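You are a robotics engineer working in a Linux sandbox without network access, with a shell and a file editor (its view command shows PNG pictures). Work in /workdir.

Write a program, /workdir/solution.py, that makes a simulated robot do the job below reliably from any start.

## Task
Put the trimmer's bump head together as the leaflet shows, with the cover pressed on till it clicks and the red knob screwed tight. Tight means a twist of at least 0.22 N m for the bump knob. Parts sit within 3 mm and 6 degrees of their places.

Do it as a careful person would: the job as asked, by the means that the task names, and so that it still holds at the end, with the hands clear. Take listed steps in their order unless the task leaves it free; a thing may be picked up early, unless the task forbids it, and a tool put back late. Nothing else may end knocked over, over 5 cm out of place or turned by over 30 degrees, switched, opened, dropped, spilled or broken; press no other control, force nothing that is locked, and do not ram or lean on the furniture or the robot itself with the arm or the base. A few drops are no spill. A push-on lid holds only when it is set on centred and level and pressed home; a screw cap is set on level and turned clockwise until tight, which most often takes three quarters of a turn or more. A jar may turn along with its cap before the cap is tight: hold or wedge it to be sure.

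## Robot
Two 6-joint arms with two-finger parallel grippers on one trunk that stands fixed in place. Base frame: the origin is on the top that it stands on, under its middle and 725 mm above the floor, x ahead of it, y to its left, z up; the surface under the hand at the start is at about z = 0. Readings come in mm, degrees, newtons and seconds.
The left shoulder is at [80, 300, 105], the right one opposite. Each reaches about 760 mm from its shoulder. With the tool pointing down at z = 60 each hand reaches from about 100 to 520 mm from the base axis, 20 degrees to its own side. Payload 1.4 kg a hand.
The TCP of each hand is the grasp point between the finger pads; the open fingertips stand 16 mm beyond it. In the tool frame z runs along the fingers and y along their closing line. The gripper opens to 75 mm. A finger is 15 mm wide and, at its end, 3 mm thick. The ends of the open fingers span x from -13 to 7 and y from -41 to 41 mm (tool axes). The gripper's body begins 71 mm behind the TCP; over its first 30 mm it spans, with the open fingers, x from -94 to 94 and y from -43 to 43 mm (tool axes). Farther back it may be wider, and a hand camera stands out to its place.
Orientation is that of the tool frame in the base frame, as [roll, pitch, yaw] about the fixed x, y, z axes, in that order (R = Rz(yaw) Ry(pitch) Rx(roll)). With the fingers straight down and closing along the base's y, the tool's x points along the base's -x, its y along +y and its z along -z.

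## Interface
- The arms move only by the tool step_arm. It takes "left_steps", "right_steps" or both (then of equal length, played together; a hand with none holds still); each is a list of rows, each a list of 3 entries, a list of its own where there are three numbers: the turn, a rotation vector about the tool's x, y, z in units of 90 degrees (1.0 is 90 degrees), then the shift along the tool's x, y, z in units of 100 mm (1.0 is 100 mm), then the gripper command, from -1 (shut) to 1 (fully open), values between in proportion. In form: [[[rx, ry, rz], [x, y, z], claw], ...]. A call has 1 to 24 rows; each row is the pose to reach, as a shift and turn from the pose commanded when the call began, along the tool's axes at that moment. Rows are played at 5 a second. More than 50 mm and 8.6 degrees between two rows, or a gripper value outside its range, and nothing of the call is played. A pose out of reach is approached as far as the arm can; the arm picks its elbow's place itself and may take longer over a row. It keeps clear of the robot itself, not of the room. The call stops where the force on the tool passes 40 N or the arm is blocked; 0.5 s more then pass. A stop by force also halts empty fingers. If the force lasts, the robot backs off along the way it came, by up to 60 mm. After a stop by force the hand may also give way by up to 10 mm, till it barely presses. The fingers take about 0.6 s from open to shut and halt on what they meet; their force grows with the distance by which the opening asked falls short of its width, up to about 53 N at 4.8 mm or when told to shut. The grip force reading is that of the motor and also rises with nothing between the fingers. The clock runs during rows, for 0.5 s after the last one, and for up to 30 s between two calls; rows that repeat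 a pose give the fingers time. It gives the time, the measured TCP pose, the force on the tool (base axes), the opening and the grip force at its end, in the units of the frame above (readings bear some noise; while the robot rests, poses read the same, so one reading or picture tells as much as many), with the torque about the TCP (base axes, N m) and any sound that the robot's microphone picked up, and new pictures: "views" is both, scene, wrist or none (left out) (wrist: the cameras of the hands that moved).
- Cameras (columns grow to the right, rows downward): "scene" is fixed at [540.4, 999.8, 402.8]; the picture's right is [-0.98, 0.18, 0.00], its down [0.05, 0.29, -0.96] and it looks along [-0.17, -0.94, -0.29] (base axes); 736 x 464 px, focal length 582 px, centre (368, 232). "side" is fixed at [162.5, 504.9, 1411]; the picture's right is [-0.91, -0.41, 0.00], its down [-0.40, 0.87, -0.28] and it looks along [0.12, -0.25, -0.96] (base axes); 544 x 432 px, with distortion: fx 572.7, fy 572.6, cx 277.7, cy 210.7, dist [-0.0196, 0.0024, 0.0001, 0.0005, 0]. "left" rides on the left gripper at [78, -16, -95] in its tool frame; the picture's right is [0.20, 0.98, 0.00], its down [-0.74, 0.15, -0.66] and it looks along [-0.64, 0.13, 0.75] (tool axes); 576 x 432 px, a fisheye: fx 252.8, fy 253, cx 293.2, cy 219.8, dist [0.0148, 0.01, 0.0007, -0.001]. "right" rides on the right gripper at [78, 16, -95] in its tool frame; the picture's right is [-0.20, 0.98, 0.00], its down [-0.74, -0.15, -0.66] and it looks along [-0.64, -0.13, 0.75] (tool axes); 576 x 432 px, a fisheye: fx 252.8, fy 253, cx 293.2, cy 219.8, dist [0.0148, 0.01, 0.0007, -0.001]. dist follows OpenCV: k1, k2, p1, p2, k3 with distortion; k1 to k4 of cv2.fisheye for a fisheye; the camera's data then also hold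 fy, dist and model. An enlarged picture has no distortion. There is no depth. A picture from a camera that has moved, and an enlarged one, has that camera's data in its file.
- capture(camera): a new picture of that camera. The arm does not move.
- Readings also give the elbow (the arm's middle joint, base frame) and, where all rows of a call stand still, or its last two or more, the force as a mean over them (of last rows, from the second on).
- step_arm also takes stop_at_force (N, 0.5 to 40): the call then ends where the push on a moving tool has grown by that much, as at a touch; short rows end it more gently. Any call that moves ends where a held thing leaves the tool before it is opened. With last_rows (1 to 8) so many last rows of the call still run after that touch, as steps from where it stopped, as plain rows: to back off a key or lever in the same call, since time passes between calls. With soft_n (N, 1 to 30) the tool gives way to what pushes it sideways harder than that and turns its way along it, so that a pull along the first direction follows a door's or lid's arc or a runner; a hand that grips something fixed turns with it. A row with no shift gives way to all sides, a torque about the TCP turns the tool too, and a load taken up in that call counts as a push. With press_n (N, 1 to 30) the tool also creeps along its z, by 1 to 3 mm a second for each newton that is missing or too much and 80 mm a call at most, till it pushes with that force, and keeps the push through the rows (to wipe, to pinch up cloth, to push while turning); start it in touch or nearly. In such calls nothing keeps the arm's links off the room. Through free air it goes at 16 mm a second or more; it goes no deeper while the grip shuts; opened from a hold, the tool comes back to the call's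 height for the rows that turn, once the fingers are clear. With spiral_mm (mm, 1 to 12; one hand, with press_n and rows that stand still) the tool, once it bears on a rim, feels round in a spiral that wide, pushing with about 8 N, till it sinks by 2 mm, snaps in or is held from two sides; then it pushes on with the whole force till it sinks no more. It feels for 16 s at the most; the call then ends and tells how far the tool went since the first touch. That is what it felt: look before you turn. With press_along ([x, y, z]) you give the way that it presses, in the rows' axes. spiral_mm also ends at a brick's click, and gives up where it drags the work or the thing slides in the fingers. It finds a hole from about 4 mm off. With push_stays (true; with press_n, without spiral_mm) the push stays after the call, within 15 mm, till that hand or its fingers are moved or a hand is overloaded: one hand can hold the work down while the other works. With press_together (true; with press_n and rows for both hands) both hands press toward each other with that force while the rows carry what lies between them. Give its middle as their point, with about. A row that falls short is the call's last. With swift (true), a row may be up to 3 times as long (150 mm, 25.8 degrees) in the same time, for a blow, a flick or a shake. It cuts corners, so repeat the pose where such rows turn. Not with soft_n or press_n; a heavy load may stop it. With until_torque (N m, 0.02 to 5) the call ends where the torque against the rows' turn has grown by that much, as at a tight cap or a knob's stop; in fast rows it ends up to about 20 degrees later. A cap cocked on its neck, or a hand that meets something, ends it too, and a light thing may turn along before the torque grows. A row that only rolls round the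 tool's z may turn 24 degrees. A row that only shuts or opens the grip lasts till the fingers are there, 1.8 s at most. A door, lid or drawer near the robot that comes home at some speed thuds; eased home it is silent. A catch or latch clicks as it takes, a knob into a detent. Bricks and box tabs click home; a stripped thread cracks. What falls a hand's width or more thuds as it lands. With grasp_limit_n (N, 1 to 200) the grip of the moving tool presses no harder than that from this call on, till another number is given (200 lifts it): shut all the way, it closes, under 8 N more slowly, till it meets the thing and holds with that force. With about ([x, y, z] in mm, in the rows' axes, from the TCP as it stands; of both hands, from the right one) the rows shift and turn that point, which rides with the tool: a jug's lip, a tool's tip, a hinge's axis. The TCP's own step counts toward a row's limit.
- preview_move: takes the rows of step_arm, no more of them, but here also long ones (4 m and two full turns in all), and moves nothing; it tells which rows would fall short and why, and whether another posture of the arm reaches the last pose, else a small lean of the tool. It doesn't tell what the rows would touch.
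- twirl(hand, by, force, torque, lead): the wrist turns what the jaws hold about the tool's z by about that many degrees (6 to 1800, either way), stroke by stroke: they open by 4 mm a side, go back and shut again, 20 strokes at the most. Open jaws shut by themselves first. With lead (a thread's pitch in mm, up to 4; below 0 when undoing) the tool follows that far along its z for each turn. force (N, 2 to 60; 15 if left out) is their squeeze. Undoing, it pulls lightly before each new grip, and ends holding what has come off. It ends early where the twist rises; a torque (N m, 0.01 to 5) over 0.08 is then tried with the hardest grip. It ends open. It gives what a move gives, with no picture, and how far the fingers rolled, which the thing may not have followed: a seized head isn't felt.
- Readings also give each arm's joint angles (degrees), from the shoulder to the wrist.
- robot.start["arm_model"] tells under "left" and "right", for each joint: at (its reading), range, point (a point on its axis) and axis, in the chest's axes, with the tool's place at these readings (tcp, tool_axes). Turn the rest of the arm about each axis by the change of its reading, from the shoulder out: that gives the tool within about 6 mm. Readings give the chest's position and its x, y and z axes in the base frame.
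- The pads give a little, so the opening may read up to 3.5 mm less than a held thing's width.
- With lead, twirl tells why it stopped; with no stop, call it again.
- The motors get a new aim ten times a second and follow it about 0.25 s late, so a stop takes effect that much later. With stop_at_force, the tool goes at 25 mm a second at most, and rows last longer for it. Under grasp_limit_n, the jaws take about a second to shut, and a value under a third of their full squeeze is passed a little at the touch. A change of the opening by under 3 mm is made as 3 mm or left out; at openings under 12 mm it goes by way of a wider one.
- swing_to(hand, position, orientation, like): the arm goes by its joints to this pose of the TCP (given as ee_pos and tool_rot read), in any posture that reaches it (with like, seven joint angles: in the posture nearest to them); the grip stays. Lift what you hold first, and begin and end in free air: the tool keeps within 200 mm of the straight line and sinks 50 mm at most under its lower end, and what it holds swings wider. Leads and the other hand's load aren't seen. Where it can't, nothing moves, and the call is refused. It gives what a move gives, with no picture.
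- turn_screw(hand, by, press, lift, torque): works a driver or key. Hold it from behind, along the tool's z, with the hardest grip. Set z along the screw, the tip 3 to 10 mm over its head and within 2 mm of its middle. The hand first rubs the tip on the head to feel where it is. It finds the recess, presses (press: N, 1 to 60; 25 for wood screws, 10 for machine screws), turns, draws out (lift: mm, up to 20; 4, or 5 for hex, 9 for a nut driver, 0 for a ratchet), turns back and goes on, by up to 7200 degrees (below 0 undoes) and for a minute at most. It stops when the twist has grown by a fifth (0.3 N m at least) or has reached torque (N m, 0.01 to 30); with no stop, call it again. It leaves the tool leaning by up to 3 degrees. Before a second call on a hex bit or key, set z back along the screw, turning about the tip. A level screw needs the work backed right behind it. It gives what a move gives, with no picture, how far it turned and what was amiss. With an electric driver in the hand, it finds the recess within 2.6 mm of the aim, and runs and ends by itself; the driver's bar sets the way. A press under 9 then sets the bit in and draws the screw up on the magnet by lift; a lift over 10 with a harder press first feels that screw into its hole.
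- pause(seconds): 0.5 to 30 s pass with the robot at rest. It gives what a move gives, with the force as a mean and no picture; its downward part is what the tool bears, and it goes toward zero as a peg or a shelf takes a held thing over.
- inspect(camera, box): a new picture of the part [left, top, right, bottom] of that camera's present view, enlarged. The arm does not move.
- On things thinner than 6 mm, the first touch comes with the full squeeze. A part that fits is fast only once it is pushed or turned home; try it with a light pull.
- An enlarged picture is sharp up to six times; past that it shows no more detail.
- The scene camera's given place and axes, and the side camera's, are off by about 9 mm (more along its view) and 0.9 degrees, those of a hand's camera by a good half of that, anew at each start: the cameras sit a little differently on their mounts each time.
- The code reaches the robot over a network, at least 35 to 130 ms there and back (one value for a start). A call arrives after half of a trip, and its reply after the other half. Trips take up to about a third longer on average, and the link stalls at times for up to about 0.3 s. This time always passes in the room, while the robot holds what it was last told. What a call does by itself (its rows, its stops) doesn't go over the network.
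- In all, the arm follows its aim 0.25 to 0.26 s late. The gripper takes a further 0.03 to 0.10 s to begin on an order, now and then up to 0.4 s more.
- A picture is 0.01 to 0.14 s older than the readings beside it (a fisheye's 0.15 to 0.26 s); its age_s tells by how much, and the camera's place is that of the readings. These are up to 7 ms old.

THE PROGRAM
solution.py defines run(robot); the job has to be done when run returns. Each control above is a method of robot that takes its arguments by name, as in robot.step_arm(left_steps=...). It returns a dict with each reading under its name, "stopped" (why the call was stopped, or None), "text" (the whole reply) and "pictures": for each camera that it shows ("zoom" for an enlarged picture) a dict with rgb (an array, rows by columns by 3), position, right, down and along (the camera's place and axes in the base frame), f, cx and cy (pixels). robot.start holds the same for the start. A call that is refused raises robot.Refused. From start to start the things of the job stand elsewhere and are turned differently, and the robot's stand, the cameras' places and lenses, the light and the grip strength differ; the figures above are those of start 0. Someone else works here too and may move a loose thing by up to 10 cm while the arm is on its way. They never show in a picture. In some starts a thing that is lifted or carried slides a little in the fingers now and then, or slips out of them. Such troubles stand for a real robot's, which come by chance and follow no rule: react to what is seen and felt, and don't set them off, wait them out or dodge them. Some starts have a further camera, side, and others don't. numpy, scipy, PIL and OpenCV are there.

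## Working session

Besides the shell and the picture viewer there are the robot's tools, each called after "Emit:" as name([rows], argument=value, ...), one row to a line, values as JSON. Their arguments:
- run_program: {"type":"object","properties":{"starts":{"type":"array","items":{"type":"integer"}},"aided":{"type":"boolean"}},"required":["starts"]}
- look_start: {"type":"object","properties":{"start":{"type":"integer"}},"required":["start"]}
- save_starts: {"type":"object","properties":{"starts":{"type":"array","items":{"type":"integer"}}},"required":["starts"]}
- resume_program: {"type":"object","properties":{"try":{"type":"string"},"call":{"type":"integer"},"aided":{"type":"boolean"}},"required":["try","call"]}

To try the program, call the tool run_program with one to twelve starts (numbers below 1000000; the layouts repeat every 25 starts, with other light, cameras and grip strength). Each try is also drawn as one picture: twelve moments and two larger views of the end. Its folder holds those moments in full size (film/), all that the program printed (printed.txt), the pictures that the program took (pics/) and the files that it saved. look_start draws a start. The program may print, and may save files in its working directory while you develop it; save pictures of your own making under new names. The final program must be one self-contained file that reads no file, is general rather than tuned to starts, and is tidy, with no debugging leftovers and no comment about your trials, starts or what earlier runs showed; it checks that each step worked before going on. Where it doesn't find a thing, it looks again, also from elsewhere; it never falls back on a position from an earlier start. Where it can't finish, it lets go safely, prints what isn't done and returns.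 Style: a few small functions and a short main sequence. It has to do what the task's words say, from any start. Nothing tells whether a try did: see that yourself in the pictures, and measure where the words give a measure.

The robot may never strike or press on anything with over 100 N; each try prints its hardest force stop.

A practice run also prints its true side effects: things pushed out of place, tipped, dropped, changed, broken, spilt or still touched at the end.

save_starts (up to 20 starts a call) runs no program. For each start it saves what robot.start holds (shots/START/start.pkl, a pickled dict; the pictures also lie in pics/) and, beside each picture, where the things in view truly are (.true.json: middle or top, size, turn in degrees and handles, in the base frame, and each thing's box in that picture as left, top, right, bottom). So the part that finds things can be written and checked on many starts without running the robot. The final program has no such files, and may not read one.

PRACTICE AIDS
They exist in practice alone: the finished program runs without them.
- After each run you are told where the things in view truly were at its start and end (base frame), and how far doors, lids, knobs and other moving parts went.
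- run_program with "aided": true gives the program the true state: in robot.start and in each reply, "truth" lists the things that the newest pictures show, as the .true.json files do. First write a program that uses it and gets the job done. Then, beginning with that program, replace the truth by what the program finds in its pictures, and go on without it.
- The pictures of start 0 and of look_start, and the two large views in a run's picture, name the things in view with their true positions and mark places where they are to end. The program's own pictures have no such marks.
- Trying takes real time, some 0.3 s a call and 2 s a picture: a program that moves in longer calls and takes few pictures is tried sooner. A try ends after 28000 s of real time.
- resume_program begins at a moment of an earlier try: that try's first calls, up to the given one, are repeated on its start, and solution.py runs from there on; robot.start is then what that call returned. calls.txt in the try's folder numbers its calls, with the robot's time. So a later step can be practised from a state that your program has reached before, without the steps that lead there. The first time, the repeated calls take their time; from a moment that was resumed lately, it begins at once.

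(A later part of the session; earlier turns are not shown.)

```bash
cd /workdir && cat src/e_scene.py src/f_find.py src/g_plan.py
```

```text
# ------------------------------------------------------------------ the scene: obstacles, routes and calibration

HOME = (0, 190, 220, 20)
LOOKOUTS = [(10, 200, 220, 20), (55, 220, 230, 20), (35, 230, 270, 30, 100)]
TRAVEL_HEIGHT = 205


class Scene:
    """What is known of the table, and how the arms get about above it."""

    def __init__(self, robot):
        self.robot = robot
        self.arms = [Arm(robot, side) for side in ("left", "right")]
        self.housing = self.leaflet = None
        self.parts = [Part(kind) for kind in (EYELET, EYELET, SPRING, SPOOL, COVER, KNOB)]
        self.sightings = []

    def solids(self, *without):
        fixed = [(MAST, np.eye(4)), (HOUSING, self.housing), (LEAFLET, self.leaflet), *((FOOT, frame(arm.base)) for arm in self.arms)]
        loose = [(part.kind.shape, part.pose) for part in self.parts if part not in without]
        return [(shape, pose) for shape, pose in fixed + loose if pose is not None]

    def clearance(self, arm, balls, *without):
        """How far the balls keep from all known things and the other arm."""
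        other = self.arms[arm is self.arms[0]]
        theirs = other.balls(other.joints, other.opening)[::3]
        between = np.linalg.norm(balls[:, None, :3] - theirs[:, :3], axis=2) - theirs[:, 3] - 25
        room = [shape.distance(carry(inv(pose), balls[:, :3])) for shape, pose in self.solids(*without)]
        return (union(between.min(axis=1), *room) - balls[:, 3]).min()

    def routes(self, arm, start, goal):
        """Ways from start to goal as lists of joint angles, the shortest first."""
        def lifted(joints, height):
            hand = arm.hand(joints)
            return arm.nearest(raised(hand, max(height - hand[2, 3], 0)), joints)

        def drawn_in(joints):
            return np.r_[joints[0], arm.polar(0, 170, 230, 20)[1:]]

        if np.linalg.norm(gap(arm.hand(start), arm.hand(goal))[:2]) < 120:
            yield [start, goal]
        for height in (TRAVEL_HEIGHT, TRAVEL_HEIGHT + 50):
            first, last = lifted(start, height), lifted(goal, height)
            yield [start, first, last, goal]
            yield [start, first, drawn_in(first), drawn_in(last), last, goal]

    def travel(self, arm, goal):
        """Takes the arm to these joint angles by a route that keeps off everything."""
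        load = arm.load.balls() if arm.load else None
        best, best_margin = None, -np.inf
        for corners in self.routes(arm, arm.aim, goal):
            path = [joints for a, b in zip(corners, corners[1:]) for joints in arm.stages(a, b, 30)]
            balls = [arm.balls(joints, max(arm.opening, arm.width), load) for joints in [arm.aim, *path]]
            room = np.array([min(self.clearance(arm, b), (b[:, 2] - b[:, 3]).min()) for b in balls])
            margin = (room - min(20, room[0] - 3, room[-1] - 3)).min()
            if margin > best_margin:
                best, best_margin = path, margin
            if margin >= 0:
                break
        if best_margin < -10 or not arm.play(best + best[-1:]):
            raise Failed("the arm's way is blocked")

    def use(self, arm):
        """Makes room for this arm."""
        other = self.arms[arm is self.arms[0]]
        if abs(other.aim - other.polar(*HOME)).max() > 0.1:
            self.travel(other, other.polar(*HOME))

    def calibrate(self):
        """Solves for the housing's pose and the arms' errors from all sightings of the housing."""
        def misfit(x):
            errors = x[3:].reshape(2, 12)
            misses = [weight @ gap(upright(x[0], x[1], 0, x[2]), arm.camera(joints, errors[self.arms.index(arm)]) @ seen)
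                      for arm, joints, seen, weight in self.sightings]
            return np.concatenate([*misses, *(arm.unlikeliness(error) for arm, error in zip(self.arms, errors))])

        start = np.r_[self.housing[:2, 3], yaw_of(self.housing), self.arms[0].error, self.arms[1].error]
        x = least_squares(misfit, start, loss="soft_l1", x_scale=[1, 1, 0.005] + ([0.005] * 9 + [1] * 3) * 2, ftol=1e-4).x
        self.housing = upright(x[0], x[1], 0, x[2])
        self.arms[0].error, self.arms[1].error = x[3:].reshape(2, 12)

    def add_sighting(self, arm, picture, fit):
        lever = np.eye(6)
        lever[:3, 3:] = np.cross(fit.pose[:3, 3] - arm.hand()[:3, 3], np.eye(3))
        noise = np.linalg.inv(fit.information + 1e-6 * np.eye(6)) + lever @ np.diag([1, 1, 1, 0.004, 0.004, 0.004]) ** 2 @ lever.T
        self.sightings.append((arm, picture.joints, inv(picture.pose) @ fit.pose, np.linalg.cholesky(np.linalg.inv(noise)).T))
        self.housing = fit.pose if self.housing is None else self.housing
        self.calibrate()

    def sight_housing(self, arm, guess=None):
        """Takes a close-up of the housing for the calibration; False if it isn't there."""
        pose = self.housing if guess is None else guess
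        if not arm.sees(carry(pose, (0, 0, 60)), 25):
            return False
        rough = sum(sighting[0] is arm for sighting in self.sightings) < 2
        picture = arm.close_up(carry(pose, (0, 0, 50)), 130 if rough and guess is None else 100)
        fit = locate(picture, HOUSING, pose, 70 if rough else 25, [30, 30, 30, 0.1, 0.1, 0.1], [picture.hand],
                     (-0.07, 0, 0.07) if rough else (0,), range(-30, 31, 15) if rough else (-8, 0, 8), 1.5)
        if fit.score > (0.33 if guess is None else 0.38):
            self.add_sighting(arm, picture, fit)
            return True
        return False

    def find_housing(self, arm, picture):
        places = np.mgrid[120:520:4, -400:400:4, 0:1].reshape(3, -1).T
        scores = sweep(picture, np.vstack([ring(42.9, 82, 32), ring(39, 82, 24)]), places)
        fits = [locate(picture, HOUSING, upright(*places[i]), 15, [30, 30, 20, 0.06, 0.06, 0.1], [picture.hand],
                       np.arange(18) * np.pi / 18, (-20, 0, 20), 1.5) for i in peaks(places, scores, 50, 4)]
        fits.sort(key=lambda fit: -fit.score)
        return any(self.sight_housing(arm, fit.pose) for fit in fits[:2] if fit.score > 0.27)

    def find_leaflet(self, pictures):
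        offsets = np.mgrid[-440:440:14, -440:440:14, -0.7:0.71:0.1].reshape(3, -1).T
        places = offsets + np.c_[np.tile(self.housing[:2, 3], (len(offsets), 1)), np.arctan2(-offsets[:, 0], offsets[:, 1])]
        places = places[(abs(np.hypot(offsets[:, 0], offsets[:, 1]) - 330) < 110) & (places[:, 0] > 150)]
        scores = np.array([sweep(picture, LEAFLET.edges[::2], places, 3) for picture in pictures])
        best = scores.sum(axis=0).argmax()
        guess = upright(*places[best, :2], 0, places[best, 2])
        self.leaflet = locate(pictures[scores[:, best].argmax()], LEAFLET, guess, 20, [20, 20, 2, 0.005, 0.005, 0.1], None,
                              (-0.05, 0, 0.05), grain=2.5).pose

    def wake(self, arm):
        """Draws the arm back from where it starts and lets its camera find the fingers."""
        offset = arm.hand()[:3, 3] - arm.base
        bearing = np.degrees(np.arctan2(offset[1], offset[0])) * arm.inward
        for place in ((bearing, np.hypot(*offset[:2]) - 10, max(offset[2], 160), 10), (bearing, *HOME[1:]), HOME):
            arm.play(arm.stages(arm.aim, arm.polar(*place), 30))
        for place in LOOKOUTS:
            if arm.find_fingers() > 0.3:
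                return
            self.travel(arm, arm.polar(*place))
        raise Failed("a hand's camera doesn't find the fingers")

    def survey(self):
        """Looks over the table with both hands, finds the housing and the leaflet and calibrates the arms on the housing."""
        views = []
        for arm in self.arms * 2:
            if sum(sighting[0] is arm for sighting in self.sightings) >= 2:
                continue
            arm.opening = 0.0
            for place in LOOKOUTS:
                self.travel(arm, arm.polar(*place))
                views.append((arm, arm.picture()))
                if self.housing is None:
                    self.find_housing(arm, views[-1][1])
                else:
                    self.sight_housing(arm)
            if self.housing is not None:
                self.circle_housing(arm)
            self.travel(arm, arm.polar(*HOME))
        if self.housing is None:
            raise Failed("the housing wasn't found")
        for arm, picture in views:
            picture.pose = arm.camera(picture.joints, arm.error)
        self.find_leaflet([picture for _, picture in views[-6:]])

    def circle_housing(self, arm):
        offset = self.housing[:3, 3] - arm.base
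        bearing, distance = np.degrees(np.arctan2(offset[1], offset[0])) * arm.inward, np.hypot(*offset[:2])
        arm.opening = 75.0
        for nearer, z, tilt, roll in ((130, 170, 0, 0), (40, 175, 15, 60), (40, 175, 15, -60)):
            self.travel(arm, arm.polar(bearing, np.clip(distance - nearer, 130, 330), z, tilt, roll))
            self.sight_housing(arm)
# ------------------------------------------------------------------ finding the loose parts

def in_view(scene, picture, points):
    """Which points the picture shows from near by and from well above."""
    eye = picture.pose[:3, 3]
    rays = points - eye
    distance = np.linalg.norm(rays, axis=1)
    seen = picture.covers(picture.project(points), 20) & (distance < 560) & (-rays[:, 2] > 0.55 * distance)
    past_fingers = eye + 170 * rays[seen] / distance[seen, None]
    seen[seen] = ~(hidden(past_fingers, eye, [picture.hand], np.arange(0, 130, 5.0))
                   | hidden(points[seen], eye, scene.solids(), np.r_[0:40:5, 40:330:15.0]))
    return seen


def table_points(scene, step):
    points = np.mgrid[-40:760:step, -640:640:step, 12:13].reshape(3, -1).T.astype(float)
    return points[np.linalg.norm(points - scene.housing[:3, 3], axis=1) < 480]


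def busy_spots(scene, picture):
    """Places on the table where edges of all directions meet, as they don't on bare wood."""
    gx, gy = picture.slopes(0.7)
    xx, xy, yy = (cv2.GaussianBlur((a * b).sum(axis=2), (0, 0), 2.5) for a, b in ((gx, gx), (gx, gy), (gy, gy)))
    corners = np.sqrt(np.maximum((xx + yy) / 2 - np.hypot((xx - yy) / 2, xy), 0))
    points = table_points(scene, 3)
    u, v = (picture.project(points) + 0.5).astype(int).clip(0, picture.size - 1).T
    crest = (corners > 0.03) & (corners > 0.9 * cv2.dilate(corners, np.ones((7, 7))))
    points, strength = points[crest[v, u]], corners[v, u][crest[v, u]]
    seen = in_view(scene, picture, points)
    points, strength = points[seen], strength[seen]
    return [points[i] for i in peaks(points, strength, 25, 12)]


def lookouts(scene):
    """Safe places from which a hand can look at the table, as (arm, joint angles)."""
    places = [(bearing, radius, z, tilt, roll) for bearing in range(-40, 90, 25)
              for radius, z, tilt, roll in ((170, 190, 0, 0), (290, 200, 12, 0), (260, 250, 25, 95), (260, 250, 25, -95))]
    options = [(arm, arm.polar(*place)) for arm in scene.arms for place in places]
    return [(arm, joints) for arm, joints in options if scene.clearance(arm, arm.balls(joints, 0)) > 30]


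def all_yaws(kind):
    period = 2 * np.pi / kind.symmetry
    return np.linspace(-period / 2, period / 2, round(period / 0.2618), endpoint=False) if kind.symmetry != ROUND else (0,)


def recognise(scene, picture, part, spot):
    """Takes the part to stand near this spot if the close-up clearly shows it there."""
    kind, eye, others = part.kind, picture.pose[:3, 3], [picture.hand, *scene.solids()]
    fit = locate(picture, kind.shape, upright(*spot[:2], 0), 18, [10, 10, 4, 0.01, 0.01, 0.15], others, all_yaws(kind), grain=0.7)
    itself = [(kind.shape, fit.pose)]
    whole = ~hidden(carry(fit.pose, kind.shape.outline(carry(inv(fit.pose), eye))[:, :3]), eye, itself)
    share = len(visible_edges(picture, kind.shape, fit.pose, itself + others)) / whole.sum()
    red, green, _ = np.median(sample(picture.rgb, picture.project(carry(fit.pose, ring(8, 23, 12)[None, :, :3])))[0], axis=0)
    if fit.score * min(1.15 * share, 1) > (0.24 if kind is SPRING else 0.3) and (red > 1.6 * green or kind is not KNOB):
        part.pose = upright(*fit.pose[:2, 3], 0, yaw_of(fit.pose))


def look_for_parts(scene, arm):
    """Picks out likely spots in the hand camera's view and takes a close-up of each."""
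    def missing():
        return [part for part in scene.parts if part.pose is None]

    picture = arm.picture()
    for part in sorted((part for part in missing() if part.kind.sketch is not None), key=lambda part: -part.kind.radius):
        points = table_points(scene, 3)
        points = points[in_view(scene, picture, points)]
        scores = sweep(picture, part.kind.sketch, points * (1, 1, 0))
        for i in peaks(points, scores, 30, 3):
            if part.pose is None and scores[i] > 0.25:
                recognise(scene, arm.close_up(points[i], part.kind.radius + 30), part, points[i])
    for spot in busy_spots(scene, picture):
        small = {part.kind: part for part in missing()[::-1] if part.kind.sketch is None}
        if small and in_view(scene, picture, spot[None])[0]:
            close_up = arm.close_up(spot, 50)
            for part in small.values():
                recognise(scene, close_up, part, spot)


def find_parts(scene, near):
    """Looks for the parts whose place isn't known, each time from where most of the unsearched table shows."""
    points, options = table_points(scene, 25), lookouts(scene)
    worth = np.exp(-np.linalg.norm(points - near[:3, 3], axis=1) / 150)
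    shown = np.array([in_view(scene, arm.view(joints=joints), points) for arm, joints in options])
    for _ in range(16):
        if all(part.pose is not None for part in scene.parts):
            return
        best = (shown @ worth).argmax()
        arm, joints = options[best]
        worth[shown[best]] *= 0.25
        shown[best] = False
        scene.use(arm)
        arm.opening = 0.0
        scene.travel(arm, joints)
        look_for_parts(scene, arm)
# ------------------------------------------------------------------ choosing how to take and set down a part

TILTS = np.radians([6, 12, 0, 18, 24, 30, 36, 44])
FINGER_ROOM = 9.0
HOVER = 6.0


@dataclass
class Grasp:
    arm: Arm
    tool: np.ndarray  # the tool's pose in the part's frame
    width: float
    rise: float  # how far the hand must rise for the fingertips to clear the part
    short: float  # how far above its seat the part must be let go

    @property
    def wide(self):
        return min(self.width + 2 * FINGER_ROOM, 75)


@dataclass
class Move:
    grasp: Grasp
    start: np.ndarray
    goal: np.ndarray
    final: bool  # False where the part is only brought to a handier spot


def grasps(scene, kind, tilts):
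    """All ways to hold a part, the handiest first."""
    for tilt in tilts:
        for heading, width, tip, short in kind.grips:
            tool = pointing((0, 0, 0), heading, tilt)
            place = -carry(tool, (1.5, 0, 14))
            place[2] = tip - carry(tool, (7, 0, 16))[2]
            for arm in sorted(scene.arms, key=lambda arm: np.linalg.norm(arm.base - scene.housing[:3, 3])):
                yield Grasp(arm, frame(place) @ tool, width, kind.height - tip, short)


def off_bearing(arm, tool):
    """How far the tool is turned from pointing away from the arm's base."""
    offset = tool[:3, 3] - arm.base
    return wrap(yaw_of(tool) - np.arctan2(offset[1], offset[0]))


def elbow_room(scene, part, arm, tool, rise, opening):
    """How clear the hand keeps of other things at this pose and on its way up; below 0 if it touches or is out of reach."""
    high = arm.reach(raised(tool, rise))
    low = None if high is None else arm.reach(raised(tool, -5), high)
    if low is None:
        return -1
    balls = np.vstack([arm.balls(low + (high - low) * (5 + up) / (5 + rise), opening) for up in (0, rise / 2)])
    return scene.clearance(arm, balls, part) if (balls[:, 2] - balls[:, 3]).min() > 1 else -1


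def stance(scene, part, pose, grasp, rise, opening):
    """Of the turns of pose that look alike, the one that suits the hand best; None if none does."""
    options = [pose @ upright(0, 0, 0, yaw) for yaw in np.arange(part.kind.symmetry) * 2 * np.pi / part.kind.symmetry]
    best, best_room = None, 0.0
    for off, index in sorted((abs(off_bearing(grasp.arm, option @ grasp.tool)), i) for i, option in enumerate(options)):
        if off > 1.9 or best_room > 8:
            break
        room = elbow_room(scene, part, grasp.arm, options[index] @ grasp.tool, rise, opening)
        if room > best_room:
            best, best_room = options[index], room
    return best


def table_stance(scene, part, pose, grasp):
    return stance(scene, part, pose, grasp, grasp.rise + 12, grasp.wide)


def swing(scene, part, arm, pose, held):
    """The range of turns about its axis through which the hand can take the knob."""
    def limit(step):
        angle = 0.0
        while abs(angle) < 1.6:
            tool = pose @ upright(0, 0, 0, angle + step) @ inv(held)
            if elbow_room(scene, part, arm, tool, 10, 57) < 2:
                break
            angle += step
        return angle
    return limit(-0.15), limit(0.15)


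def seats(scene, part):
    """Where the part may go, in the base frame."""
    places = [scene.housing @ upright(x, 0, part.kind.seat) for x in ((39.9, -39.9) if part.kind is EYELET else (0,))]
    taken = [other.pose for other in scene.parts if other.home and other.kind is part.kind]
    return [place for place in places if all(np.linalg.norm(gap(place, pose)[:3]) > 20 for pose in taken)]


def fittings(scene, part):
    """The grasps with which the part can be put in, each with the part's final pose."""
    kind = part.kind
    for grasp in grasps(scene, kind, TILTS[:5]):
        for seat in seats(scene, part):
            rise = kind.entry + HOVER + 8 - kind.seat - grasp.short
            goal = stance(scene, part, raised(seat, grasp.short), grasp, rise, grasp.width + 5)
            if goal is not None and (kind is not KNOB or np.ptp(swing(scene, part, grasp.arm, goal, inv(grasp.tool))) > 1.9):
                yield grasp, raised(goal, -grasp.short)


def free_spots(scene, part, near):
    """Free places on the table, first those between the housing and the pose near."""
    spots = np.mgrid[100:500:30, -390:400:30, 10:11].reshape(3, -1).T
    room = union(*(shape.distance(carry(inv(pose), spots)) for shape, pose in scene.solids(part))) - part.kind.radius
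    to_housing, to_near = (np.linalg.norm(spots - pose[:3, 3], axis=1) for pose in (scene.housing, near))
    order = np.argsort(2 * to_housing + to_near - 2 * np.minimum(room, 50))
    return [spots[i, :2] for i in order if room[i] > 20 and to_housing[i] < 300]


def plan(scene, part, passes):
    """How to put the part in, passing over so many ways; or else how to bring it to where that can be done."""
    endings, moves = [], []
    for grasp, goal in fittings(scene, part):
        endings.append(grasp)
        start = table_stance(scene, part, part.pose, grasp)
        moves += [] if start is None else [Move(grasp, start, goal, True)]
        if len(moves) > passes:
            break
    if moves:
        return moves[passes % len(moves)]
    takes = [(grasp, table_stance(scene, part, part.pose, grasp)) for grasp in grasps(scene, part.kind, TILTS)]
    takes = [(grasp, start) for grasp, start in takes if start is not None]
    for spot in free_spots(scene, part, part.pose) if takes else ():
        for ending in endings[:3]:
            pose = upright(*spot, 0)
            for twist in (0, 0.6, -0.6):
                pose = pose @ upright(0, 0, 0, twist - off_bearing(ending.arm, pose @ ending.tool))
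                if elbow_room(scene, part, ending.arm, pose @ ending.tool, 40, 75) < 12:
                    continue
                for grasp, start in takes[:8]:
                    goal = table_stance(scene, part, pose, grasp)
                    if goal is not None:
                        return Move(grasp, start, goal, False)
    raise Failed(f"the {part.kind.name} can't be reached")
```

```bash
cd /workdir && cat src/h_hand.py src/i_fit.py src/j_main.py; cat dbg.py mon.py build.py
```

```text
# ------------------------------------------------------------------ taking and setting down

def inspect_part(scene, arm, part, span, yaws=(0,)):
    """Finds a part that stands within span mm of its last known place."""
    kind = part.kind
    picture = arm.close_up(carry(part.pose, kind.shape.middle), kind.radius + span + 8)
    fit = locate(picture, kind.shape, part.pose, span, [10, 10, 2.5, 0.008, 0.008, 0.1], [picture.hand, *scene.solids(part)],
                 yaws, (-3, 0, 3), 0.5)
    if fit.score < 0.22:
        raise Failed(f"the {kind.name} isn't where it was")
    part.pose = upright(*fit.pose[:3, 3], yaw_of(fit.pose))


def inspect_held(arm, picture, others=()):
    """Finds how the part lies in the fingers."""
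    part, hand = arm.load, arm.hand()
    fit = locate(picture, part.kind.shape, hand @ part.held, 7, [3, 3, 3, 0.02, 0.02, 0.03], [picture.hand, *others], grain=0.5)
    if fit.score < 0.18:
        raise Failed(f"the {part.kind.name} has slid in the fingers")
    part.held = inv(hand) @ fit.pose
    return fit.pose


def approach(scene, part, passes):
    """Plans a move and brings the open hand over the part; plans anew if a close look finds the part elsewhere."""
    for _ in range(4):
        move = plan(scene, part, passes)
        arm, part.pose = move.grasp.arm, move.start
        scene.use(arm)
        arm.opening = move.grasp.wide
        scene.travel(arm, arm.nearest(raised(part.pose @ move.grasp.tool, move.grasp.rise + 35)))
        inspect_part(scene, arm, part, 25, all_yaws(part.kind))
        if elbow_room(scene, part, arm, part.pose @ move.grasp.tool, move.grasp.rise + 6, move.grasp.wide) > 0:
            return move
    raise Failed(f"the hand finds no room at the {part.kind.name}")


def pick(scene, part, grasp):
    arm = grasp.arm
    for span, height in ((8, grasp.rise + 6), (5, 0)):
        arm.glide(raised(part.pose @ grasp.tool, height))
        inspect_part(scene, arm, part, span)
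    arm.glide(part.pose @ grasp.tool)
    arm.grip(0)
    if abs(arm.width - grasp.width + 1.5) > 4:
        raise Failed(f"the fingers missed the {part.kind.name}")
    arm.load, part.held, part.width, part.pose = part, inv(grasp.tool), arm.width, None
    arm.shift((0, 0, 25))
    inspect_held(arm, arm.close_up(carry(arm.hand() @ part.held, part.kind.shape.middle), part.kind.radius + 16))


def let_go(arm, rise):
    arm.relax()
    part, arm.load = arm.load, None
    part.pose = arm.hand() @ part.held
    arm.grip(arm.width + 6)
    arm.shift((0, 0, rise))


def set_down(scene, arm, pose):
    """Stands the held part on the table."""
    part = arm.load
    scene.travel(arm, arm.nearest(raised(pose, 25) @ inv(part.held)))
    arm.glide(raised(pose, 6) @ inv(part.held))
    free = arm.lag()[2]
    for _ in range(6):
        if arm.lag()[2] > free - 3:
            arm.shift((0, 0, -5), 3)
    let_go(arm, part.kind.height + 10)
    part.pose = upright(*part.pose[:2, 3], 0, yaw_of(part.pose))
# ------------------------------------------------------------------ putting parts in

PITCH = 1.25
TIGHT = 0.48  # N m as read: the twist asked for, and the wrist's friction with room to spare


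@dataclass
class Sight:
    """What one close-up shows: the housing, and in its frame the held part, the hand and the camera."""
    housing: np.ndarray
    part: np.ndarray
    hand: np.ndarray
    eye: np.ndarray

    def nudge(self, start, goal):
        """The hand's nudge in the base frame that takes a pose riding with it from start to goal."""
        return gap(self.housing @ self.hand, self.housing @ goal @ inv(start) @ self.hand)


def inspect_housing(scene, picture, part, pose):
    """The housing's pose in a close-up that also shows this part at this pose."""
    others = [picture.hand, (part.kind.shape, pose), *scene.solids(part)]
    shape, others = (CLOSED, others[:2]) if part.kind is KNOB else (HOUSING, others)
    fit = locate(picture, shape, scene.housing, 10, [4, 4, 3, 0.005, 0.005, 0.01], others, grain=0.6)
    if fit.score < 0.15:
        raise Failed("the housing isn't seen")
    return fit.pose


def inspect_both(scene, arm):
    part = arm.load
    middle = (carry(arm.hand(), part.held[:3, 3]) + carry(scene.housing, (0, 0, 70))) / 2
    picture = arm.close_up(middle, 70 if part.kind is EYELET else 90)
    pose = inspect_held(arm, picture, scene.solids())
    housing = inspect_housing(scene, picture, part, pose)
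    return Sight(housing, inv(housing) @ pose, inv(housing) @ arm.hand(), carry(inv(housing), picture.pose[:3, 3]))


def aligned(kind, seat, pose):
    """The pose straight above the seat and level with this pose."""
    return upright(*seat[:2, 3], pose[2, 3], yaw_of(pose if kind.symmetry == ROUND else seat))


def hover(scene, arm, seat):
    """Carries the held part to just above its entry and trims its place by what the camera sees."""
    kind = arm.load.kind
    above = kind.entry + HOVER
    scene.travel(arm, arm.nearest(scene.housing @ raised(seat, above + 8 - seat[2, 3]) @ inv(arm.load.held)))
    for _ in range(2):
        sight = inspect_both(scene, arm)
        arm.shift(sight.nudge(sight.part, raised(aligned(kind, seat, sight.part), above - sight.part[2, 3])))


def peck(arm, delta, height):
    """Nudges the hand by way of a point height mm above its goal. It always comes in from one side, so the joints' play repeats."""
    start = arm.hand(arm.aim)
    goal = nudged(start, delta)
    side = np.cross((0, 0, 1), goal[:3, 3] - arm.base)
    poses = [raised(start, z) for z in np.linspace(0, goal[2, 3] + height - start[2, 3], 4)[1:]]
    poses += [frame(side * mm / np.linalg.norm(side)) @ raised(goal, height) for mm in (5, 6, 2, 0)]
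    poses += [raised(goal, z) for z in np.linspace(height, 0, int(height / 2.5) + 2)[1:]]
    arm.play([arm.nearest(pose, arm.aim) for pose in [*poses, goal]])


def dither(count):
    """The next offset of a slowly widening search."""
    return np.sqrt(count) * np.array([0.35 * np.cos(2.4 * count), 0.35 * np.sin(2.4 * count), 0, 0, 0, 0.01 * np.sin(1.7 * count)])


def feel_rim(scene, arm, seat, lower):
    """Stands the eyelet on the rim outside its slot. That tells its distance from the camera, and so how it lies in the fingers."""
    peck(arm, np.r_[scene.housing[:3, :3] @ seat[:3, 3] * (0.1, 0.1, 0) - (0, 0, lower), 0, 0, 0], 14)
    sight, shape = inspect_both(scene, arm), EYELET.shape
    picture = arm.close_up(carry(sight.housing @ sight.part, shape.middle), 26)
    ray = carry(sight.part, shape.middle) - sight.eye
    guess = sight.housing @ frame(ray * (EYELET.entry - sight.part[2, 3]) / ray[2]) @ sight.part
    fit = refine(picture, shape, guess, [2, 2, 0.02, 0.01, 0.01, 0.02], [picture.hand, (HOUSING, sight.housing)], 1)
    log("rim", sight.part[:3, 3], (inv(sight.housing) @ fit.pose)[:3, 3], "%.2f" % fit.score, "lag", arm.lag()[:3])
    return sight, inv(arm.hand()) @ fit.pose


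def enter_slot(scene, arm, seat, short):
    """Tries the eyelet on its slot, each time from where the last try showed it to be, till it sinks in."""
    entry = raised(seat, EYELET.entry - EYELET.seat)
    sight, held = feel_rim(scene, arm, seat, HOVER + 7)
    for attempt in range(24):
        target = nudged(entry, 0.6 * dither(max(attempt - 4, 0)))
        peck(arm, sight.nudge(sight.hand @ held, target) * (1, 1, 0, 0, 0, 1) * (0.7 if attempt else 1), 12)
        sight = inspect_both(scene, arm)
        felt, seen = (carry(pose, (0, 0, 8)) - sight.eye for pose in (sight.hand @ held, sight.part))
        log("try", attempt, carry(inv(entry) @ sight.hand @ held, (0, 0, 0)), np.degrees(gap(entry, sight.part)[3:]), "%.1f" % (np.linalg.norm(np.cross(felt, seen)) / np.linalg.norm(seen)), "lag", arm.lag()[:3])
        height = (sight.hand @ held)[2, 3]
        if np.linalg.norm(np.cross(felt, seen)) > 1.2 * np.linalg.norm(seen):
            sight, held = feel_rim(scene, arm, seat, 0)
        elif height < EYELET.entry - 2.5:
            arm.shift((0, 0, min(EYELET.seat + short - height, 0)), 3)
            return
    raise Failed("an eyelet doesn't go into its slot")


def slide_on(scene, arm, seat):
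    """Lowers the held part down the shaft to its seat. Where it catches, it is lifted a little and tried again."""
    kind, catches, free = arm.load.kind, 0, arm.lag()[2]
    while catches < 16:
        sight = inspect_both(scene, arm)
        above, borne = sight.part[2, 3] - seat[2, 3], arm.lag()[2] < free - 3.5
        trim = sight.nudge(sight.part, aligned(kind, seat, sight.part))
        log("slide", sight.part[:3, 3], np.degrees(trim[3:]), "lag", arm.lag()[:3], borne)
        if above < (2.5 if borne else -3):
            return
        if borne:
            arm.relax()
            peck(arm, trim + dither(catches) - (0, 0, 8, 0, 0, 0), 14)
            catches += 1
        else:
            arm.shift(0.5 * trim - (0, 0, np.clip(above + 5, 3, 13), 0, 0, 0), 3)
            catches += 0.25
    raise Failed(f"the {kind.name} doesn't go down to its seat")


def press_home(arm):
    """Pushes the cover down harder and harder till it is heard to snap in."""
    for _ in range(10):
        moved = arm.shift((0, 0, -6), 2.5)
        log("press", arm.lag()[:3], arm.reply[arm.side + "_contact_force"], arm.reply.get("heard"))
        if any(word in str(arm.reply.get("heard")) for word in ("snap", "click")):
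            return
        if not moved:
            break
    raise Failed("the cover doesn't click")


class Screwing:
    """Turns the held knob about its own axis in strokes, taking a new grip for each."""

    def __init__(self, scene, arm):
        self.arm, self.knob = arm, arm.load
        pose = arm.hand() @ self.knob.held
        self.low, self.high = swing(scene, self.knob, arm, pose, self.knob.held)
        self.centre, self.grip = pose[:3, 3], arm.hand()
        self.angle = self.turned = 0.0  # of the hand, anticlockwise; of the knob, clockwise

    def roll(self, angle, press, pace=0.1, **options):
        def tool(at):
            depth = min(self.turned * PITCH / (2 * np.pi), KNOB.sinks) + press
            return upright(*self.centre - (0, 0, depth), at) @ frame(-self.centre) @ self.grip

        path = [self.arm.aim]
        for at in np.linspace(self.angle, angle, int(abs(angle - self.angle) / pace) + 2)[1:]:
            path.append(self.arm.nearest(tool(at), path[-1]))
        done = self.arm.play(path[1:] + path[-1:], **options)
        reached = angle if done else angle + wrap(gap(tool(angle), self.arm.hand())[5])
        self.turned += (self.angle - reached) * (self.arm.load is not None)
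        self.angle = reached
        return done

    def regrip(self, angle):
        self.roll(self.angle, 0)
        self.arm.load = None
        self.arm.grip(self.knob.width + 16)
        self.roll(angle, 0, 0.13)
        self.arm.load = self.knob
        self.arm.grip(0)

    def is_tight(self):
        """Winds the wrist up in small steps to see whether the knob bears the twist."""
        for _ in range(8):
            self.roll(self.angle - 0.05, 0)
            log("wind", self.arm.reply[self.arm.side + "_ft_torque"], np.degrees(self.arm.lag()[5]))
            if self.arm.reply[self.arm.side + "_ft_torque"][2] > TIGHT:
                return True
        return False

    def tighten(self):
        while self.turned < 1.7 * KNOB.sinks / PITCH * 2 * np.pi:
            done = self.roll(self.low, 5 if self.turned < 6 else 2, until_torque=0.3)
            log("stroke", "%.0f" % np.degrees(self.turned), done, self.arm.lag()[:3], self.arm.reply[self.arm.side + "_ft_torque"], self.arm.width)
            if not done:
                if self.angle < self.low + 0.45:
                    self.regrip(0)
                if self.is_tight():
                    return True
            if self.angle < self.low + 0.2:
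                self.regrip(self.high)
        return False

    def undo(self):
        while self.turned > -2:
            self.regrip(self.low)
            self.roll(self.high, 0)


def screw_tight(scene, arm):
    screwing = Screwing(scene, arm)
    log("swing", np.degrees([screwing.low, screwing.high]))
    if not screwing.tighten() or inspect_both(scene, arm).part[2, 3] > KNOB.seat - KNOB.sinks + 2.5:
        screwing.undo()
        raise Failed("the knob doesn't screw down tight")


def check_seat(scene, arm, part, seat):
    """Looks whether the part that was let go sits where it belongs."""
    kind, seat = part.kind, raised(seat, -part.kind.sinks)
    picture = arm.close_up(carry(scene.housing, (0, 0, 75)), 85)
    housing = inspect_housing(scene, picture, part, scene.housing @ seat)
    others = [picture.hand, (HOUSING, housing), *scene.solids(part)[2:]]
    fit = locate(picture, kind.shape, housing @ seat, 6, [3, 3, 3, 0.03, 0.03, 0.03], others, heights=(0, 4, 8, 12, 16, 20), grain=0.5)
    miss = gap(seat, inv(housing) @ fit.pose)
    log("seated", kind.name, "%.2f" % fit.score, miss[:3], np.degrees(miss[3:]))
    if fit.score < 0.18 or np.linalg.norm(miss[:3]) > 2.8 or np.linalg.norm(miss[3:5]) > 0.09:
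        raise Failed(f"the {kind.name} doesn't sit in its place")
    part.pose, part.home = scene.housing @ seat, True


def put_in(scene, part, move):
    arm, kind, seat = move.grasp.arm, part.kind, inv(scene.housing) @ move.goal
    hover(scene, arm, seat)
    if kind is EYELET:
        enter_slot(scene, arm, seat, move.grasp.short)
    else:
        slide_on(scene, arm, seat)
    if kind is COVER:
        press_home(arm)
    if kind is KNOB:
        screw_tight(scene, arm)
    let_go(arm, max(kind.entry - kind.seat + 5, 30))
    check_seat(scene, arm, part, seat)
# ------------------------------------------------------------------ the job

def clear_hands(scene):
    """Stands anything still held on the table and lifts the open hands away from the work."""
    for arm in scene.arms:
        part = arm.load
        if part and arm.width > part.width - 5:
            arm.relax()
            arm.shift((0, 0, max(140 - (arm.hand() @ part.held)[2, 3], 0)))
            set_down(scene, arm, next(resting_places(scene, arm)))
        arm.load = None
        if arm.hand()[2, 3] < 140:
            arm.grip(arm.width + 6)
            arm.glide(raised(arm.hand(), 150 - arm.hand()[2, 3]))


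def resting_places(scene, arm):
    part = arm.load
    for spot in free_spots(scene, part, arm.hand()):
        pose = upright(*spot, 0)
        pose = pose @ upright(0, 0, 0, -off_bearing(arm, pose @ inv(part.held)))
        if elbow_room(scene, part, arm, pose @ inv(part.held), 40, 75) > 8:
            yield pose
    raise Failed("there is no room to put the part down")


def install(scene, part):
    """Puts one part in, by way of a handier spot if need be. After a mishap it finds the part again and starts over."""
    mishaps, last_seen = 0, scene.housing
    for _ in range(8):
        try:
            if part.pose is None:
                clear_hands(scene)
                find_parts(scene, last_seen)
            if part.pose is None:
                break
            last_seen = part.pose
            move = approach(scene, part, mishaps)
            log("move", part.kind.name, move.grasp.arm.side, move.grasp.width, np.degrees(np.arccos(min(1, -move.grasp.tool[2, 2]))).round(), move.final, move.goal[:3, 3])
            pick(scene, part, move.grasp)
            if move.final:
                return put_in(scene, part, move)
            set_down(scene, move.grasp.arm, move.goal)
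        except Failed as mishap:
            print(f"Trying again: {mishap}.")
            mishaps += 1
            part.pose = None
    raise Failed(f"the {part.kind.name} couldn't be put in")


def run(robot):
    scene = Scene(robot)
    try:
        for arm in scene.arms:
            scene.wake(arm)
        scene.survey()
        for part in scene.parts:
            install(scene, part)
        print("The bump head is assembled.")
    except (Failed, robot.Refused) as trouble:
        print(f"Stopped: {trouble}. Not done:", ", ".join(part.kind.name for part in scene.parts if not part.home))
    try:
        clear_hands(scene)
        for arm in scene.arms:
            scene.travel(arm, arm.polar(*HOME))
    except (Failed, robot.Refused) as trouble:
        print(f"The hands couldn't be drawn back: {trouble}.")
"""development hooks: overlays and logs"""
import core,cv2,numpy as np,pickle,os,time
from core import *
np.set_printoptions(precision=1,suppress=True,linewidth=170)
N=[0];LOG=[];T0=time.time();VERB=[False]
def show(pic,shape,pose,others=(),scale=1,img=None,col=(0,255,0)):
    im=cv2.resize(np.ascontiguousarray(pic.rgb[...,::-1]),None,fx=scale,fy=scale,interpolation=cv2.INTER_CUBIC) if img is None else img
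    e=visible_edges(pic,shape,pose,[(shape,pose),*others] if others is not None else [])
    if len(e):
      px_,n=drawn(pic,e,pose)
      for p,nn in zip(px_,n):
        t=np.array([-nn[1],nn[0]])*1.5;c=(p+.5)*scale-.5
        cv2.line(im,tuple(((c-t)*16).astype(int)),tuple(((c+t)*16).astype(int)),col,1,cv2.LINE_AA,4)
    return im
def name(shape):
    for k,v in vars(core).items():
        if v is shape or getattr(v,'shape',None) is shape: return k.lower()
    return 'fingers'
def log(*a):
    with open('dbg.txt','a') as f: print('[%d]'%N[0],*a,file=f)
def hook():
    os.makedirs('fits',exist_ok=True);core.log=log
    loc=core.locate
    def locate(picture,shape,guess,span,spread,others,*a,**k):
        f=loc(picture,shape,guess,span,spread,others,*a,**k)
        if picture.bend and shape is HOUSING: return f
        if not hasattr(picture,'ov'): N[0]+=1;picture.n=N[0];picture.ov=None
        if f.score>.2 or picture.ov is None:
            picture.ov=show(picture,shape,f.pose,others,img=picture.ov,col=(0,255,0) if shape in (HOUSING,CLOSED) else (255,0,255))
            cv2.imwrite('fits/%03d.jpg'%picture.n,picture.ov)
        g=gap(guess,f.pose);log('fit',name(shape),'%.2f'%f.score,f.pose[:3,3],'moved',g[:3],np.degrees(g[3:]))
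        return f
    core.locate=locate
    play=Arm.play
    def play2(self,path,**o):
        r=play(self,path,**o);R=self.reply;s=self.side
        snd=[(k,v) for k,v in R.items() if 'sound' in k or 'heard' in k or 'out of reach' in k]
        if not r or snd or o or VERB[0]: log('play',s,o,R['stopped'],snd,'at',self.hand()[:3,3],'F',R[s+'_contact_force'],R[s+'_ft_torque'],'w',self.width,'t',R['t'])
        return r
    Arm.play=play2
def truth(r,name=None):
    tr=r.get('truth') or []
    if isinstance(tr,dict): tr=tr['things']
    return [t for t in tr if name is None or name in t['name']]
KINDS={'line eyelet':EYELET,'coil spring':SPRING,'line spool':SPOOL,'spool cover':COVER,'bump knob':KNOB}
class Counter:
    def __init__(s,robot): s.r=robot;s.n=0;s.start=robot.start;s.Refused=robot.Refused
    def __getattr__(s,k):
        f=getattr(s.r,k)
        def g(**kw): s.n+=1;return f(**kw)
        return g
def save(sc,tag):
    st=dict(housing=sc.housing,leaflet=sc.leaflet,n=sc.robot.n,parts=[(p.kind.name,p.pose,p.held,p.width,p.home) for p in sc.parts],
        arms=[{k:(v if k!='load' else (sc.parts.index(v) if v else None)) for k,v in vars(a).items() if k not in('robot','reply')} for a in sc.arms],
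        sight=[(sc.arms.index(s[0]),*s[1:]) for s in sc.sightings])
    pickle.dump(st,open(tag+'_%d.pkl'%sc.robot.n,'wb'));log('saved',tag,sc.robot.n,'real %.0f'%(time.time()-T0))
def restore(robot,path):
    st=pickle.load(open('/workdir/runs/'+path+'.pkl','rb'));sc=Scene.__new__(Scene);sc.robot=robot;robot.n=st['n'];K={k.name:k for k in KINDS.values()}
    sc.housing,sc.leaflet=st['housing'],st['leaflet'];sc.parts=[Part(K[p[0]],*p[1:]) for p in st['parts']];sc.arms=[]
    for d in st['arms']:
        a=Arm.__new__(Arm);vars(a).update(d);a.robot=robot;a.load=None if d['load'] is None else sc.parts[d['load']];a.reply=robot.start;sc.arms.append(a)
    sc.sightings=[(sc.arms[s[0]],*s[1:]) for s in st['sight']]
    return sc
def aided_parts(sc):
    T=truth(sc.robot.start)
    for t in T:
        if t['name'] in KINDS: sc.parts.append(Part(KINDS[t['name']],upright(*t['centre'][:2],0,np.radians(t['yaw']))))
def tell(sc,name,cam='scene'):
    print('truth',[(t['centre'],t['yaw'],t['tilt']) for t in truth(sc.robot.capture(camera=cam),name)])
def direct(sc,part,seat,tilts=TILTS,grip=None):
    k=part.kind
    for g in grasps(k,tilts):
        if grip is not None and g.width!=grip: continue
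        for a in sorted(sc.arms,key=lambda a:np.linalg.norm(a.base-sc.housing[:3,3])):
            s=stance(sc,a,part,sc.housing@raised(seat,g.short),g,k.entry-seat[2,3]+6-g.short,g.width+5)
            if s is None: continue
            p=stance(sc,a,part,part.pose,g,g.rise+8,min(75,g.width+18))
            if p is not None: part.pose=p;log('plan',a.side,g.width,np.degrees(np.arccos(min(1,-g.tool[2,2]))));return a,g,raised(inv(sc.housing)@s,-g.short)
    print('no plan')
def state(sc,a,seat=np.eye(4)):
    s=inspect_both(sc,a);lag=gap(a.hand(),a.hand(a.aim))[:3];log('seen',s.part[:3,3],np.degrees(gap(seat,s.part)[3:]),'lag',lag,'F',a.reply[a.side+'_contact_force'],a.reply[a.side+'_ft_torque']);return s,lag
def extra(a):
    return [(k,v) for k,v in a.reply.items() if k not in a.robot.start and k not in('truth','pictures','text') and 'mean' not in k and 'allow' not in k]

def hook_steps():
    def wrapf(name,tagf):
        f=getattr(core,name)
        def g(sc,*a,**k):
            save(sc,tagf(sc,*a));return f(sc,*a,**k)
        setattr(core,name,g)
    wrapf('install',lambda sc,p:'install%d'%sc.parts.index(p))
    wrapf('clear_hands',lambda sc:'clear')
    wrapf('hover',lambda sc,*a:'hover')
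    init=Failed.__init__
    def i2(self,*a): init(self,*a);log('FAILED',*a)
    Failed.__init__=i2
def main(robot):
    hook();hook_steps();core.run(Counter(robot));print('real %.0f'%(time.time()-T0))
import sys,cv2,numpy as np
def sheet(files,cols=4,size=470,out='/workdir/tmp/v.png'):
    T=[]
    for f in files:
        im=cv2.imread(f)
        if im is None: continue
        s=size/max(im.shape[:2]);im=cv2.resize(im,None,fx=s,fy=s,interpolation=cv2.INTER_AREA)
        t=np.zeros((size,size,3),np.uint8);t[:im.shape[0],:im.shape[1]]=im[:size,:size]
        cv2.putText(t,f.replace('runs/','').replace('/fits','').replace('start',''),(3,16),0,.5,(255,255,0),1);T.append(t)
    cols=min(cols,len(T));T+=[T[0]*0]*(-len(T)%cols)
    cv2.imwrite(out,np.vstack([np.hstack(T[i:i+cols]) for i in range(0,len(T),cols)]))
if __name__=='__main__':
    F=[]
    for a in sys.argv[1:]:
        r,ns=a.split(':');r=r.replace('_','_start')
        F+=[f'runs/{r}/fits/%03d.jpg'%int(n) for n in ns.split(',')]
    sheet(F,size=470 if len(F)>3 else 560)
import glob
open('/workdir/core.py','w').write(''.join(open(f).read().rstrip('\n')+'\n\n\n' for f in sorted(glob.glob('/workdir/src/*.py'))).rstrip('\n')+'\n')
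```

```bash
cd /workdir && ls runs | tail -8; ls runs/033_start5 runs/034*; cat solution.py; cat runs/033_start5/dbg.txt | tail -60; cat runs/034*/printed.txt | head -60
```

```text
032_start16
032_start21
032_start22
032_start5
032_start7
033_start12
033_start5
034_start5
runs/033_start5:
calls.txt
clear_42.pkl
clear_67.pkl
clear_81.pkl
dbg.txt
film
film.png
fits
install0_42.pkl
pics
printed.txt
solution.py

runs/034_start5:
calls.txt
dbg.txt
film
film.png
fits
pics
printed.txt
solution.py
import sys; sys.path.insert(0,'/workdir')
from dbg import *
def run(robot):
    hook();robot=Counter(robot);sc=restore(robot,'033_start5/clear_67');a=sc.arms[0]
    part=sc.parts[0];P=upright(543,294,0,np.radians(77))
    def rep(tag):
        r=a.reply;print(tag,r['t'],np.array(r['left_joint angles'])[JOINTS],np.degrees(a.joints),'aim',np.degrees(a.aim),r['left_ee_pos'],r['left_tool_rot'],extra(a))
        part.pose=P.copy()
        try: inspect_part(sc,a,part,30);print('    ',part.pose[:3,3],a.hand()[:3,3])
        except Failed as e: print('    ',e)
    a.note(robot.start);rep('start')
    a.note(robot.pause(seconds=1));rep('pause')
    for k in range(4):
        a.shift((2,0,-12));rep('down');a.note(robot.pause(seconds=1));rep('pause')
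[1] fit fingers 0.65 [-1.2  5.5 -6.3] moved [-1.2  5.5 -6.3] [ 0.1 -0.1 -0.1]
[2] fit fingers 0.62 [ 3.3  5.5 -6.4] moved [ 3.3  5.5 -6.4] [ 0.  -0.1  0. ]
[3] fit housing 0.47 [394.7 142.9 -24.2] moved [-0.7  0.3  1.6] [-0.3  0.2 -0.1]
[4] fit housing 0.45 [410.3 132.1   0.1] moved [-2.5  0.2  0.1] [-0.3 -0.1 -0. ]
[5] fit housing 0.52 [407.1 128.1  -1.4] moved [-3.5 -1.3 -1.4] [ 0.4  1.  -0. ]
[6] fit housing 0.45 [408.4 127.1  -0.4] moved [-1.5  0.2 -0.4] [ 0.2  0.  -0. ]
[7] fit housing 0.48 [410.7 126.3   0.3] moved [ 1.2 -0.5  0.3] [ 0.1 -0.5  0. ]
[8] fit housing 0.50 [409.8 125.6  -0.3] moved [ 0.4 -0.9 -0.3] [-0.3 -0.1  0.1]
[9] fit housing 0.49 [421.3 126.9   2.2] moved [11.8  0.5  2.2] [ 0.4 -0.3 -0.5]
[10] fit housing 0.16 [411.5 130.3   2.6] moved [-0.3  3.3  2.6] [-0.1  0.4 -0.2]
[11] fit housing 0.57 [413.3 129.4   3.9] moved [1.5 2.4 3.9] [ 0.5  0.  -0.2]
[12] fit housing 0.53 [410.2 127.8   1.5] moved [-1.8  0.5  1.5] [ 0.6 -0.1 -0.3]
[13] fit housing 0.43 [411.1 128.5   1.9] moved [-0.1  1.8  1.9] [ 0.3 -0.1  0.2]
[14] fit housing 0.54 [411.8 126.9   0.4] moved [0.6 0.2 0.4] [-0.  -0.  -0.3]
[15] fit leaflet 0.23 [ 556.  -144.1   -0.4] moved [10.8  0.9 -0.4] [ 0.  -0.   0.6]
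[15] saved install0 42 real 107
[15] saved clear 42 real 107
[16] fit cover 0.45 [235.2 -89.9   6.8] moved [2.2 1.1 6.8] [-0.6  0.1 -0.1]
[17] fit spool 0.20 [238.7 -81.4   7.8] moved [2.7 3.6 7.8] [ -0.2  -0.  -47.3]
[18] fit spool 0.08 [421.4 -39.2   1.1] moved [-0.6  0.8  1.1] [ 0.  -0.1 14.8]
[19] fit knob 0.40 [432.1 -48.    1.7] moved [-1.9  1.   1.7] [-0.1 -0.1  0. ]
[20] fit spring 0.00 [453.2 176.8   0. ] moved [-19.8 -17.2   0. ] [0. 0. 0.]
[20] fit eyelet 0.00 [474.8 180.1   0. ] moved [  1.8 -13.9   0. ] [ 0.  0. 30.]
[21] fit spring 0.00 [481.8 164.7   0. ] moved [-6.2 -8.3  0. ] [0. 0. 0.]
[21] fit eyelet 0.00 [487.6 165.5   0. ] moved [-0.4 -7.5  0. ] [  0.   0. -75.]
[22] fit spring 0.24 [433.5  34.9   1.2] moved [11.5 -0.1  1.2] [-0.1 -0.1 -0. ]
[22] fit eyelet 0.20 [433.8  33.8  -0.1] moved [11.8 -1.2 -0.1] [-0.   0.  31.2]
[23] fit eyelet 0.47 [542.4 288.9   2. ] moved [-2.6 10.9  2. ] [  -0.1   -0.1 -103.3]
[24] fit eyelet 0.20 [ 92.  298.8  -0.1] moved [-6.  14.8 -0.1] [  0.   -0.  -59.2]
[25] fit eyelet 0.43 [331.7 243.3   2.5] moved [ 5.7 -1.7  2.5] [ -0.2  -0.1 -84.4]
[26] fit spool 0.43 [251.   80.6   0.4] moved [ 0.  -2.4  0.4] [  0.1   0.1 -44.8]
[27] fit eyelet 0.02 [578.8 276.3   2.9] moved [ 36.4 -12.7   2.9] [  0.   -0.  -90.1]
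[27] FAILED the eyelet isn't where it was
[27] saved clear 67 real 190
[28] fit eyelet 0.46 [543.1 294.2   3.1] moved [ 4.1 -1.8  3.1] [-0.   0.1 76.5]
[29] fit eyelet 0.52 [549.2 297.2   4.3] moved [6.1 3.  4.3] [0.1 0.1 0.7]
[29] move eyelet left 12 12.0 True [382.9  98.8  66. ]
[30] fit eyelet 0.59 [551.9 298.1   5.9] moved [2.7 0.9 1.6] [ 0.1 -0.   0.4]
[31] fit eyelet 0.28 [560.6 298.8  10.8] moved [8.7 0.6 4.9] [-0.   0.   1.7]
[31] saved clear 81 real 234
start 124.0 [  1.9  64.1  20.6  89.7  89.1 -10.1] [  1.9  64.1  20.7  89.7  89.1 -10.1] aim [  2.   61.2  24.8  86.5  89.1 -10.3] [535.9, 289.0, 59.2] [179.9, 5.6, 167.9] []
     the eyelet isn't where it was
pause 126.2 [  1.9  64.1  20.5  89.2  89.1 -10.1] [  1.9  64.1  20.5  89.2  89.1 -10.2] aim [  2.   61.2  24.8  86.5  89.1 -10.3] [538.7, 289.2, 59.6] [179.8, 6.3, 167.9] []
     [536.9 297.   -6.2] [539.8 289.8  62.3]
down 127.8 [  1.9  59.7  28.8  83.   89.1 -10.1] [  1.9  59.4  29.2  82.8  89.1 -10.1] aim [  1.9  60.   30.   82.5  89.1 -10.3] [543.8, 289.1, 60.8] [179.4, 8.6, 167.9] []
     the eyelet isn't where it was
pause 129.9 [  1.9  60.   28.3  83.4  89.1 -10.1] [  1.9  59.7  28.8  83.1  89.1 -10.1] aim [  1.9  60.   30.   82.5  89.1 -10.3] [543.5, 289.1, 60.3] [179.4, 8.4, 167.9] []
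     [551.7 296.8   5.6] [544.6 289.7  63.8]
down 131.8 [  1.7  59.9  32.1  80.   89.1 -10.2] [  1.7  59.9  32.2  80.   89.1 -10.2] aim [  1.9  59.6  33.6  79.4  89.1 -10.3] [545.7, 290.3, 44.6] [179.5, 8.0, 168.0] []
     [553.5 298.1   4.4] [546.8 291.   48. ]
pause 134.0 [  1.9  60.   31.9  80.1  89.1 -10.1] [  1.9  60.   31.8  80.1  89.1 -10.1] aim [  1.9  59.6  33.6  79.4  89.1 -10.3] [546.3, 288.8, 44.8] [179.5, 8.1, 167.9] []
     [547.  296.6   3.9] [547.4 289.4  48.2]
down 135.7 [  1.9  59.7  35.4  77.5  89.1 -10.1] [  1.9  59.8  35.2  77.6  89.1 -10.1] aim [  1.9  59.6  36.3  76.6  89.1 -10.3] [545.2, 289.0, 32.3] [179.6, 7.4, 167.9] []
     [545.5 296.9   2.9] [546.3 289.6  35.4]
pause 137.9 [  1.9  59.7  35.4  77.5  89.1 -10.1] [  1.9  59.5  35.7  77.3  89.1 -10.1] aim [  1.9  59.6  36.3  76.6  89.1 -10.3] [545.2, 289.0, 32.3] [179.6, 7.5, 167.9] []
     [545.5 296.9   2.9] [546.3 289.6  35.5]
down 139.6 [  1.7  59.9  37.4  74.8  89.1 -10.2] [  1.7  59.9  37.5  74.8  89.1 -10.2] aim [  1.9  60.   38.4  74.2  89.1 -10.4] [549.0, 290.4, 21.6] [179.5, 7.9, 168.0] []
     [544.  298.4  -0. ] [550.1 291.1  24.9]
pause 141.8 [  1.9  60.1  37.3  74.9  89.1 -10.1] [  1.9  60.3  37.   75.   89.1 -10.1] aim [  1.9  60.   38.4  74.2  89.1 -10.4] [549.1, 289.0, 20.0] [179.5, 7.7, 167.9] []
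     [544.8 297.    2.4] [550.2 289.7  23.3]
```

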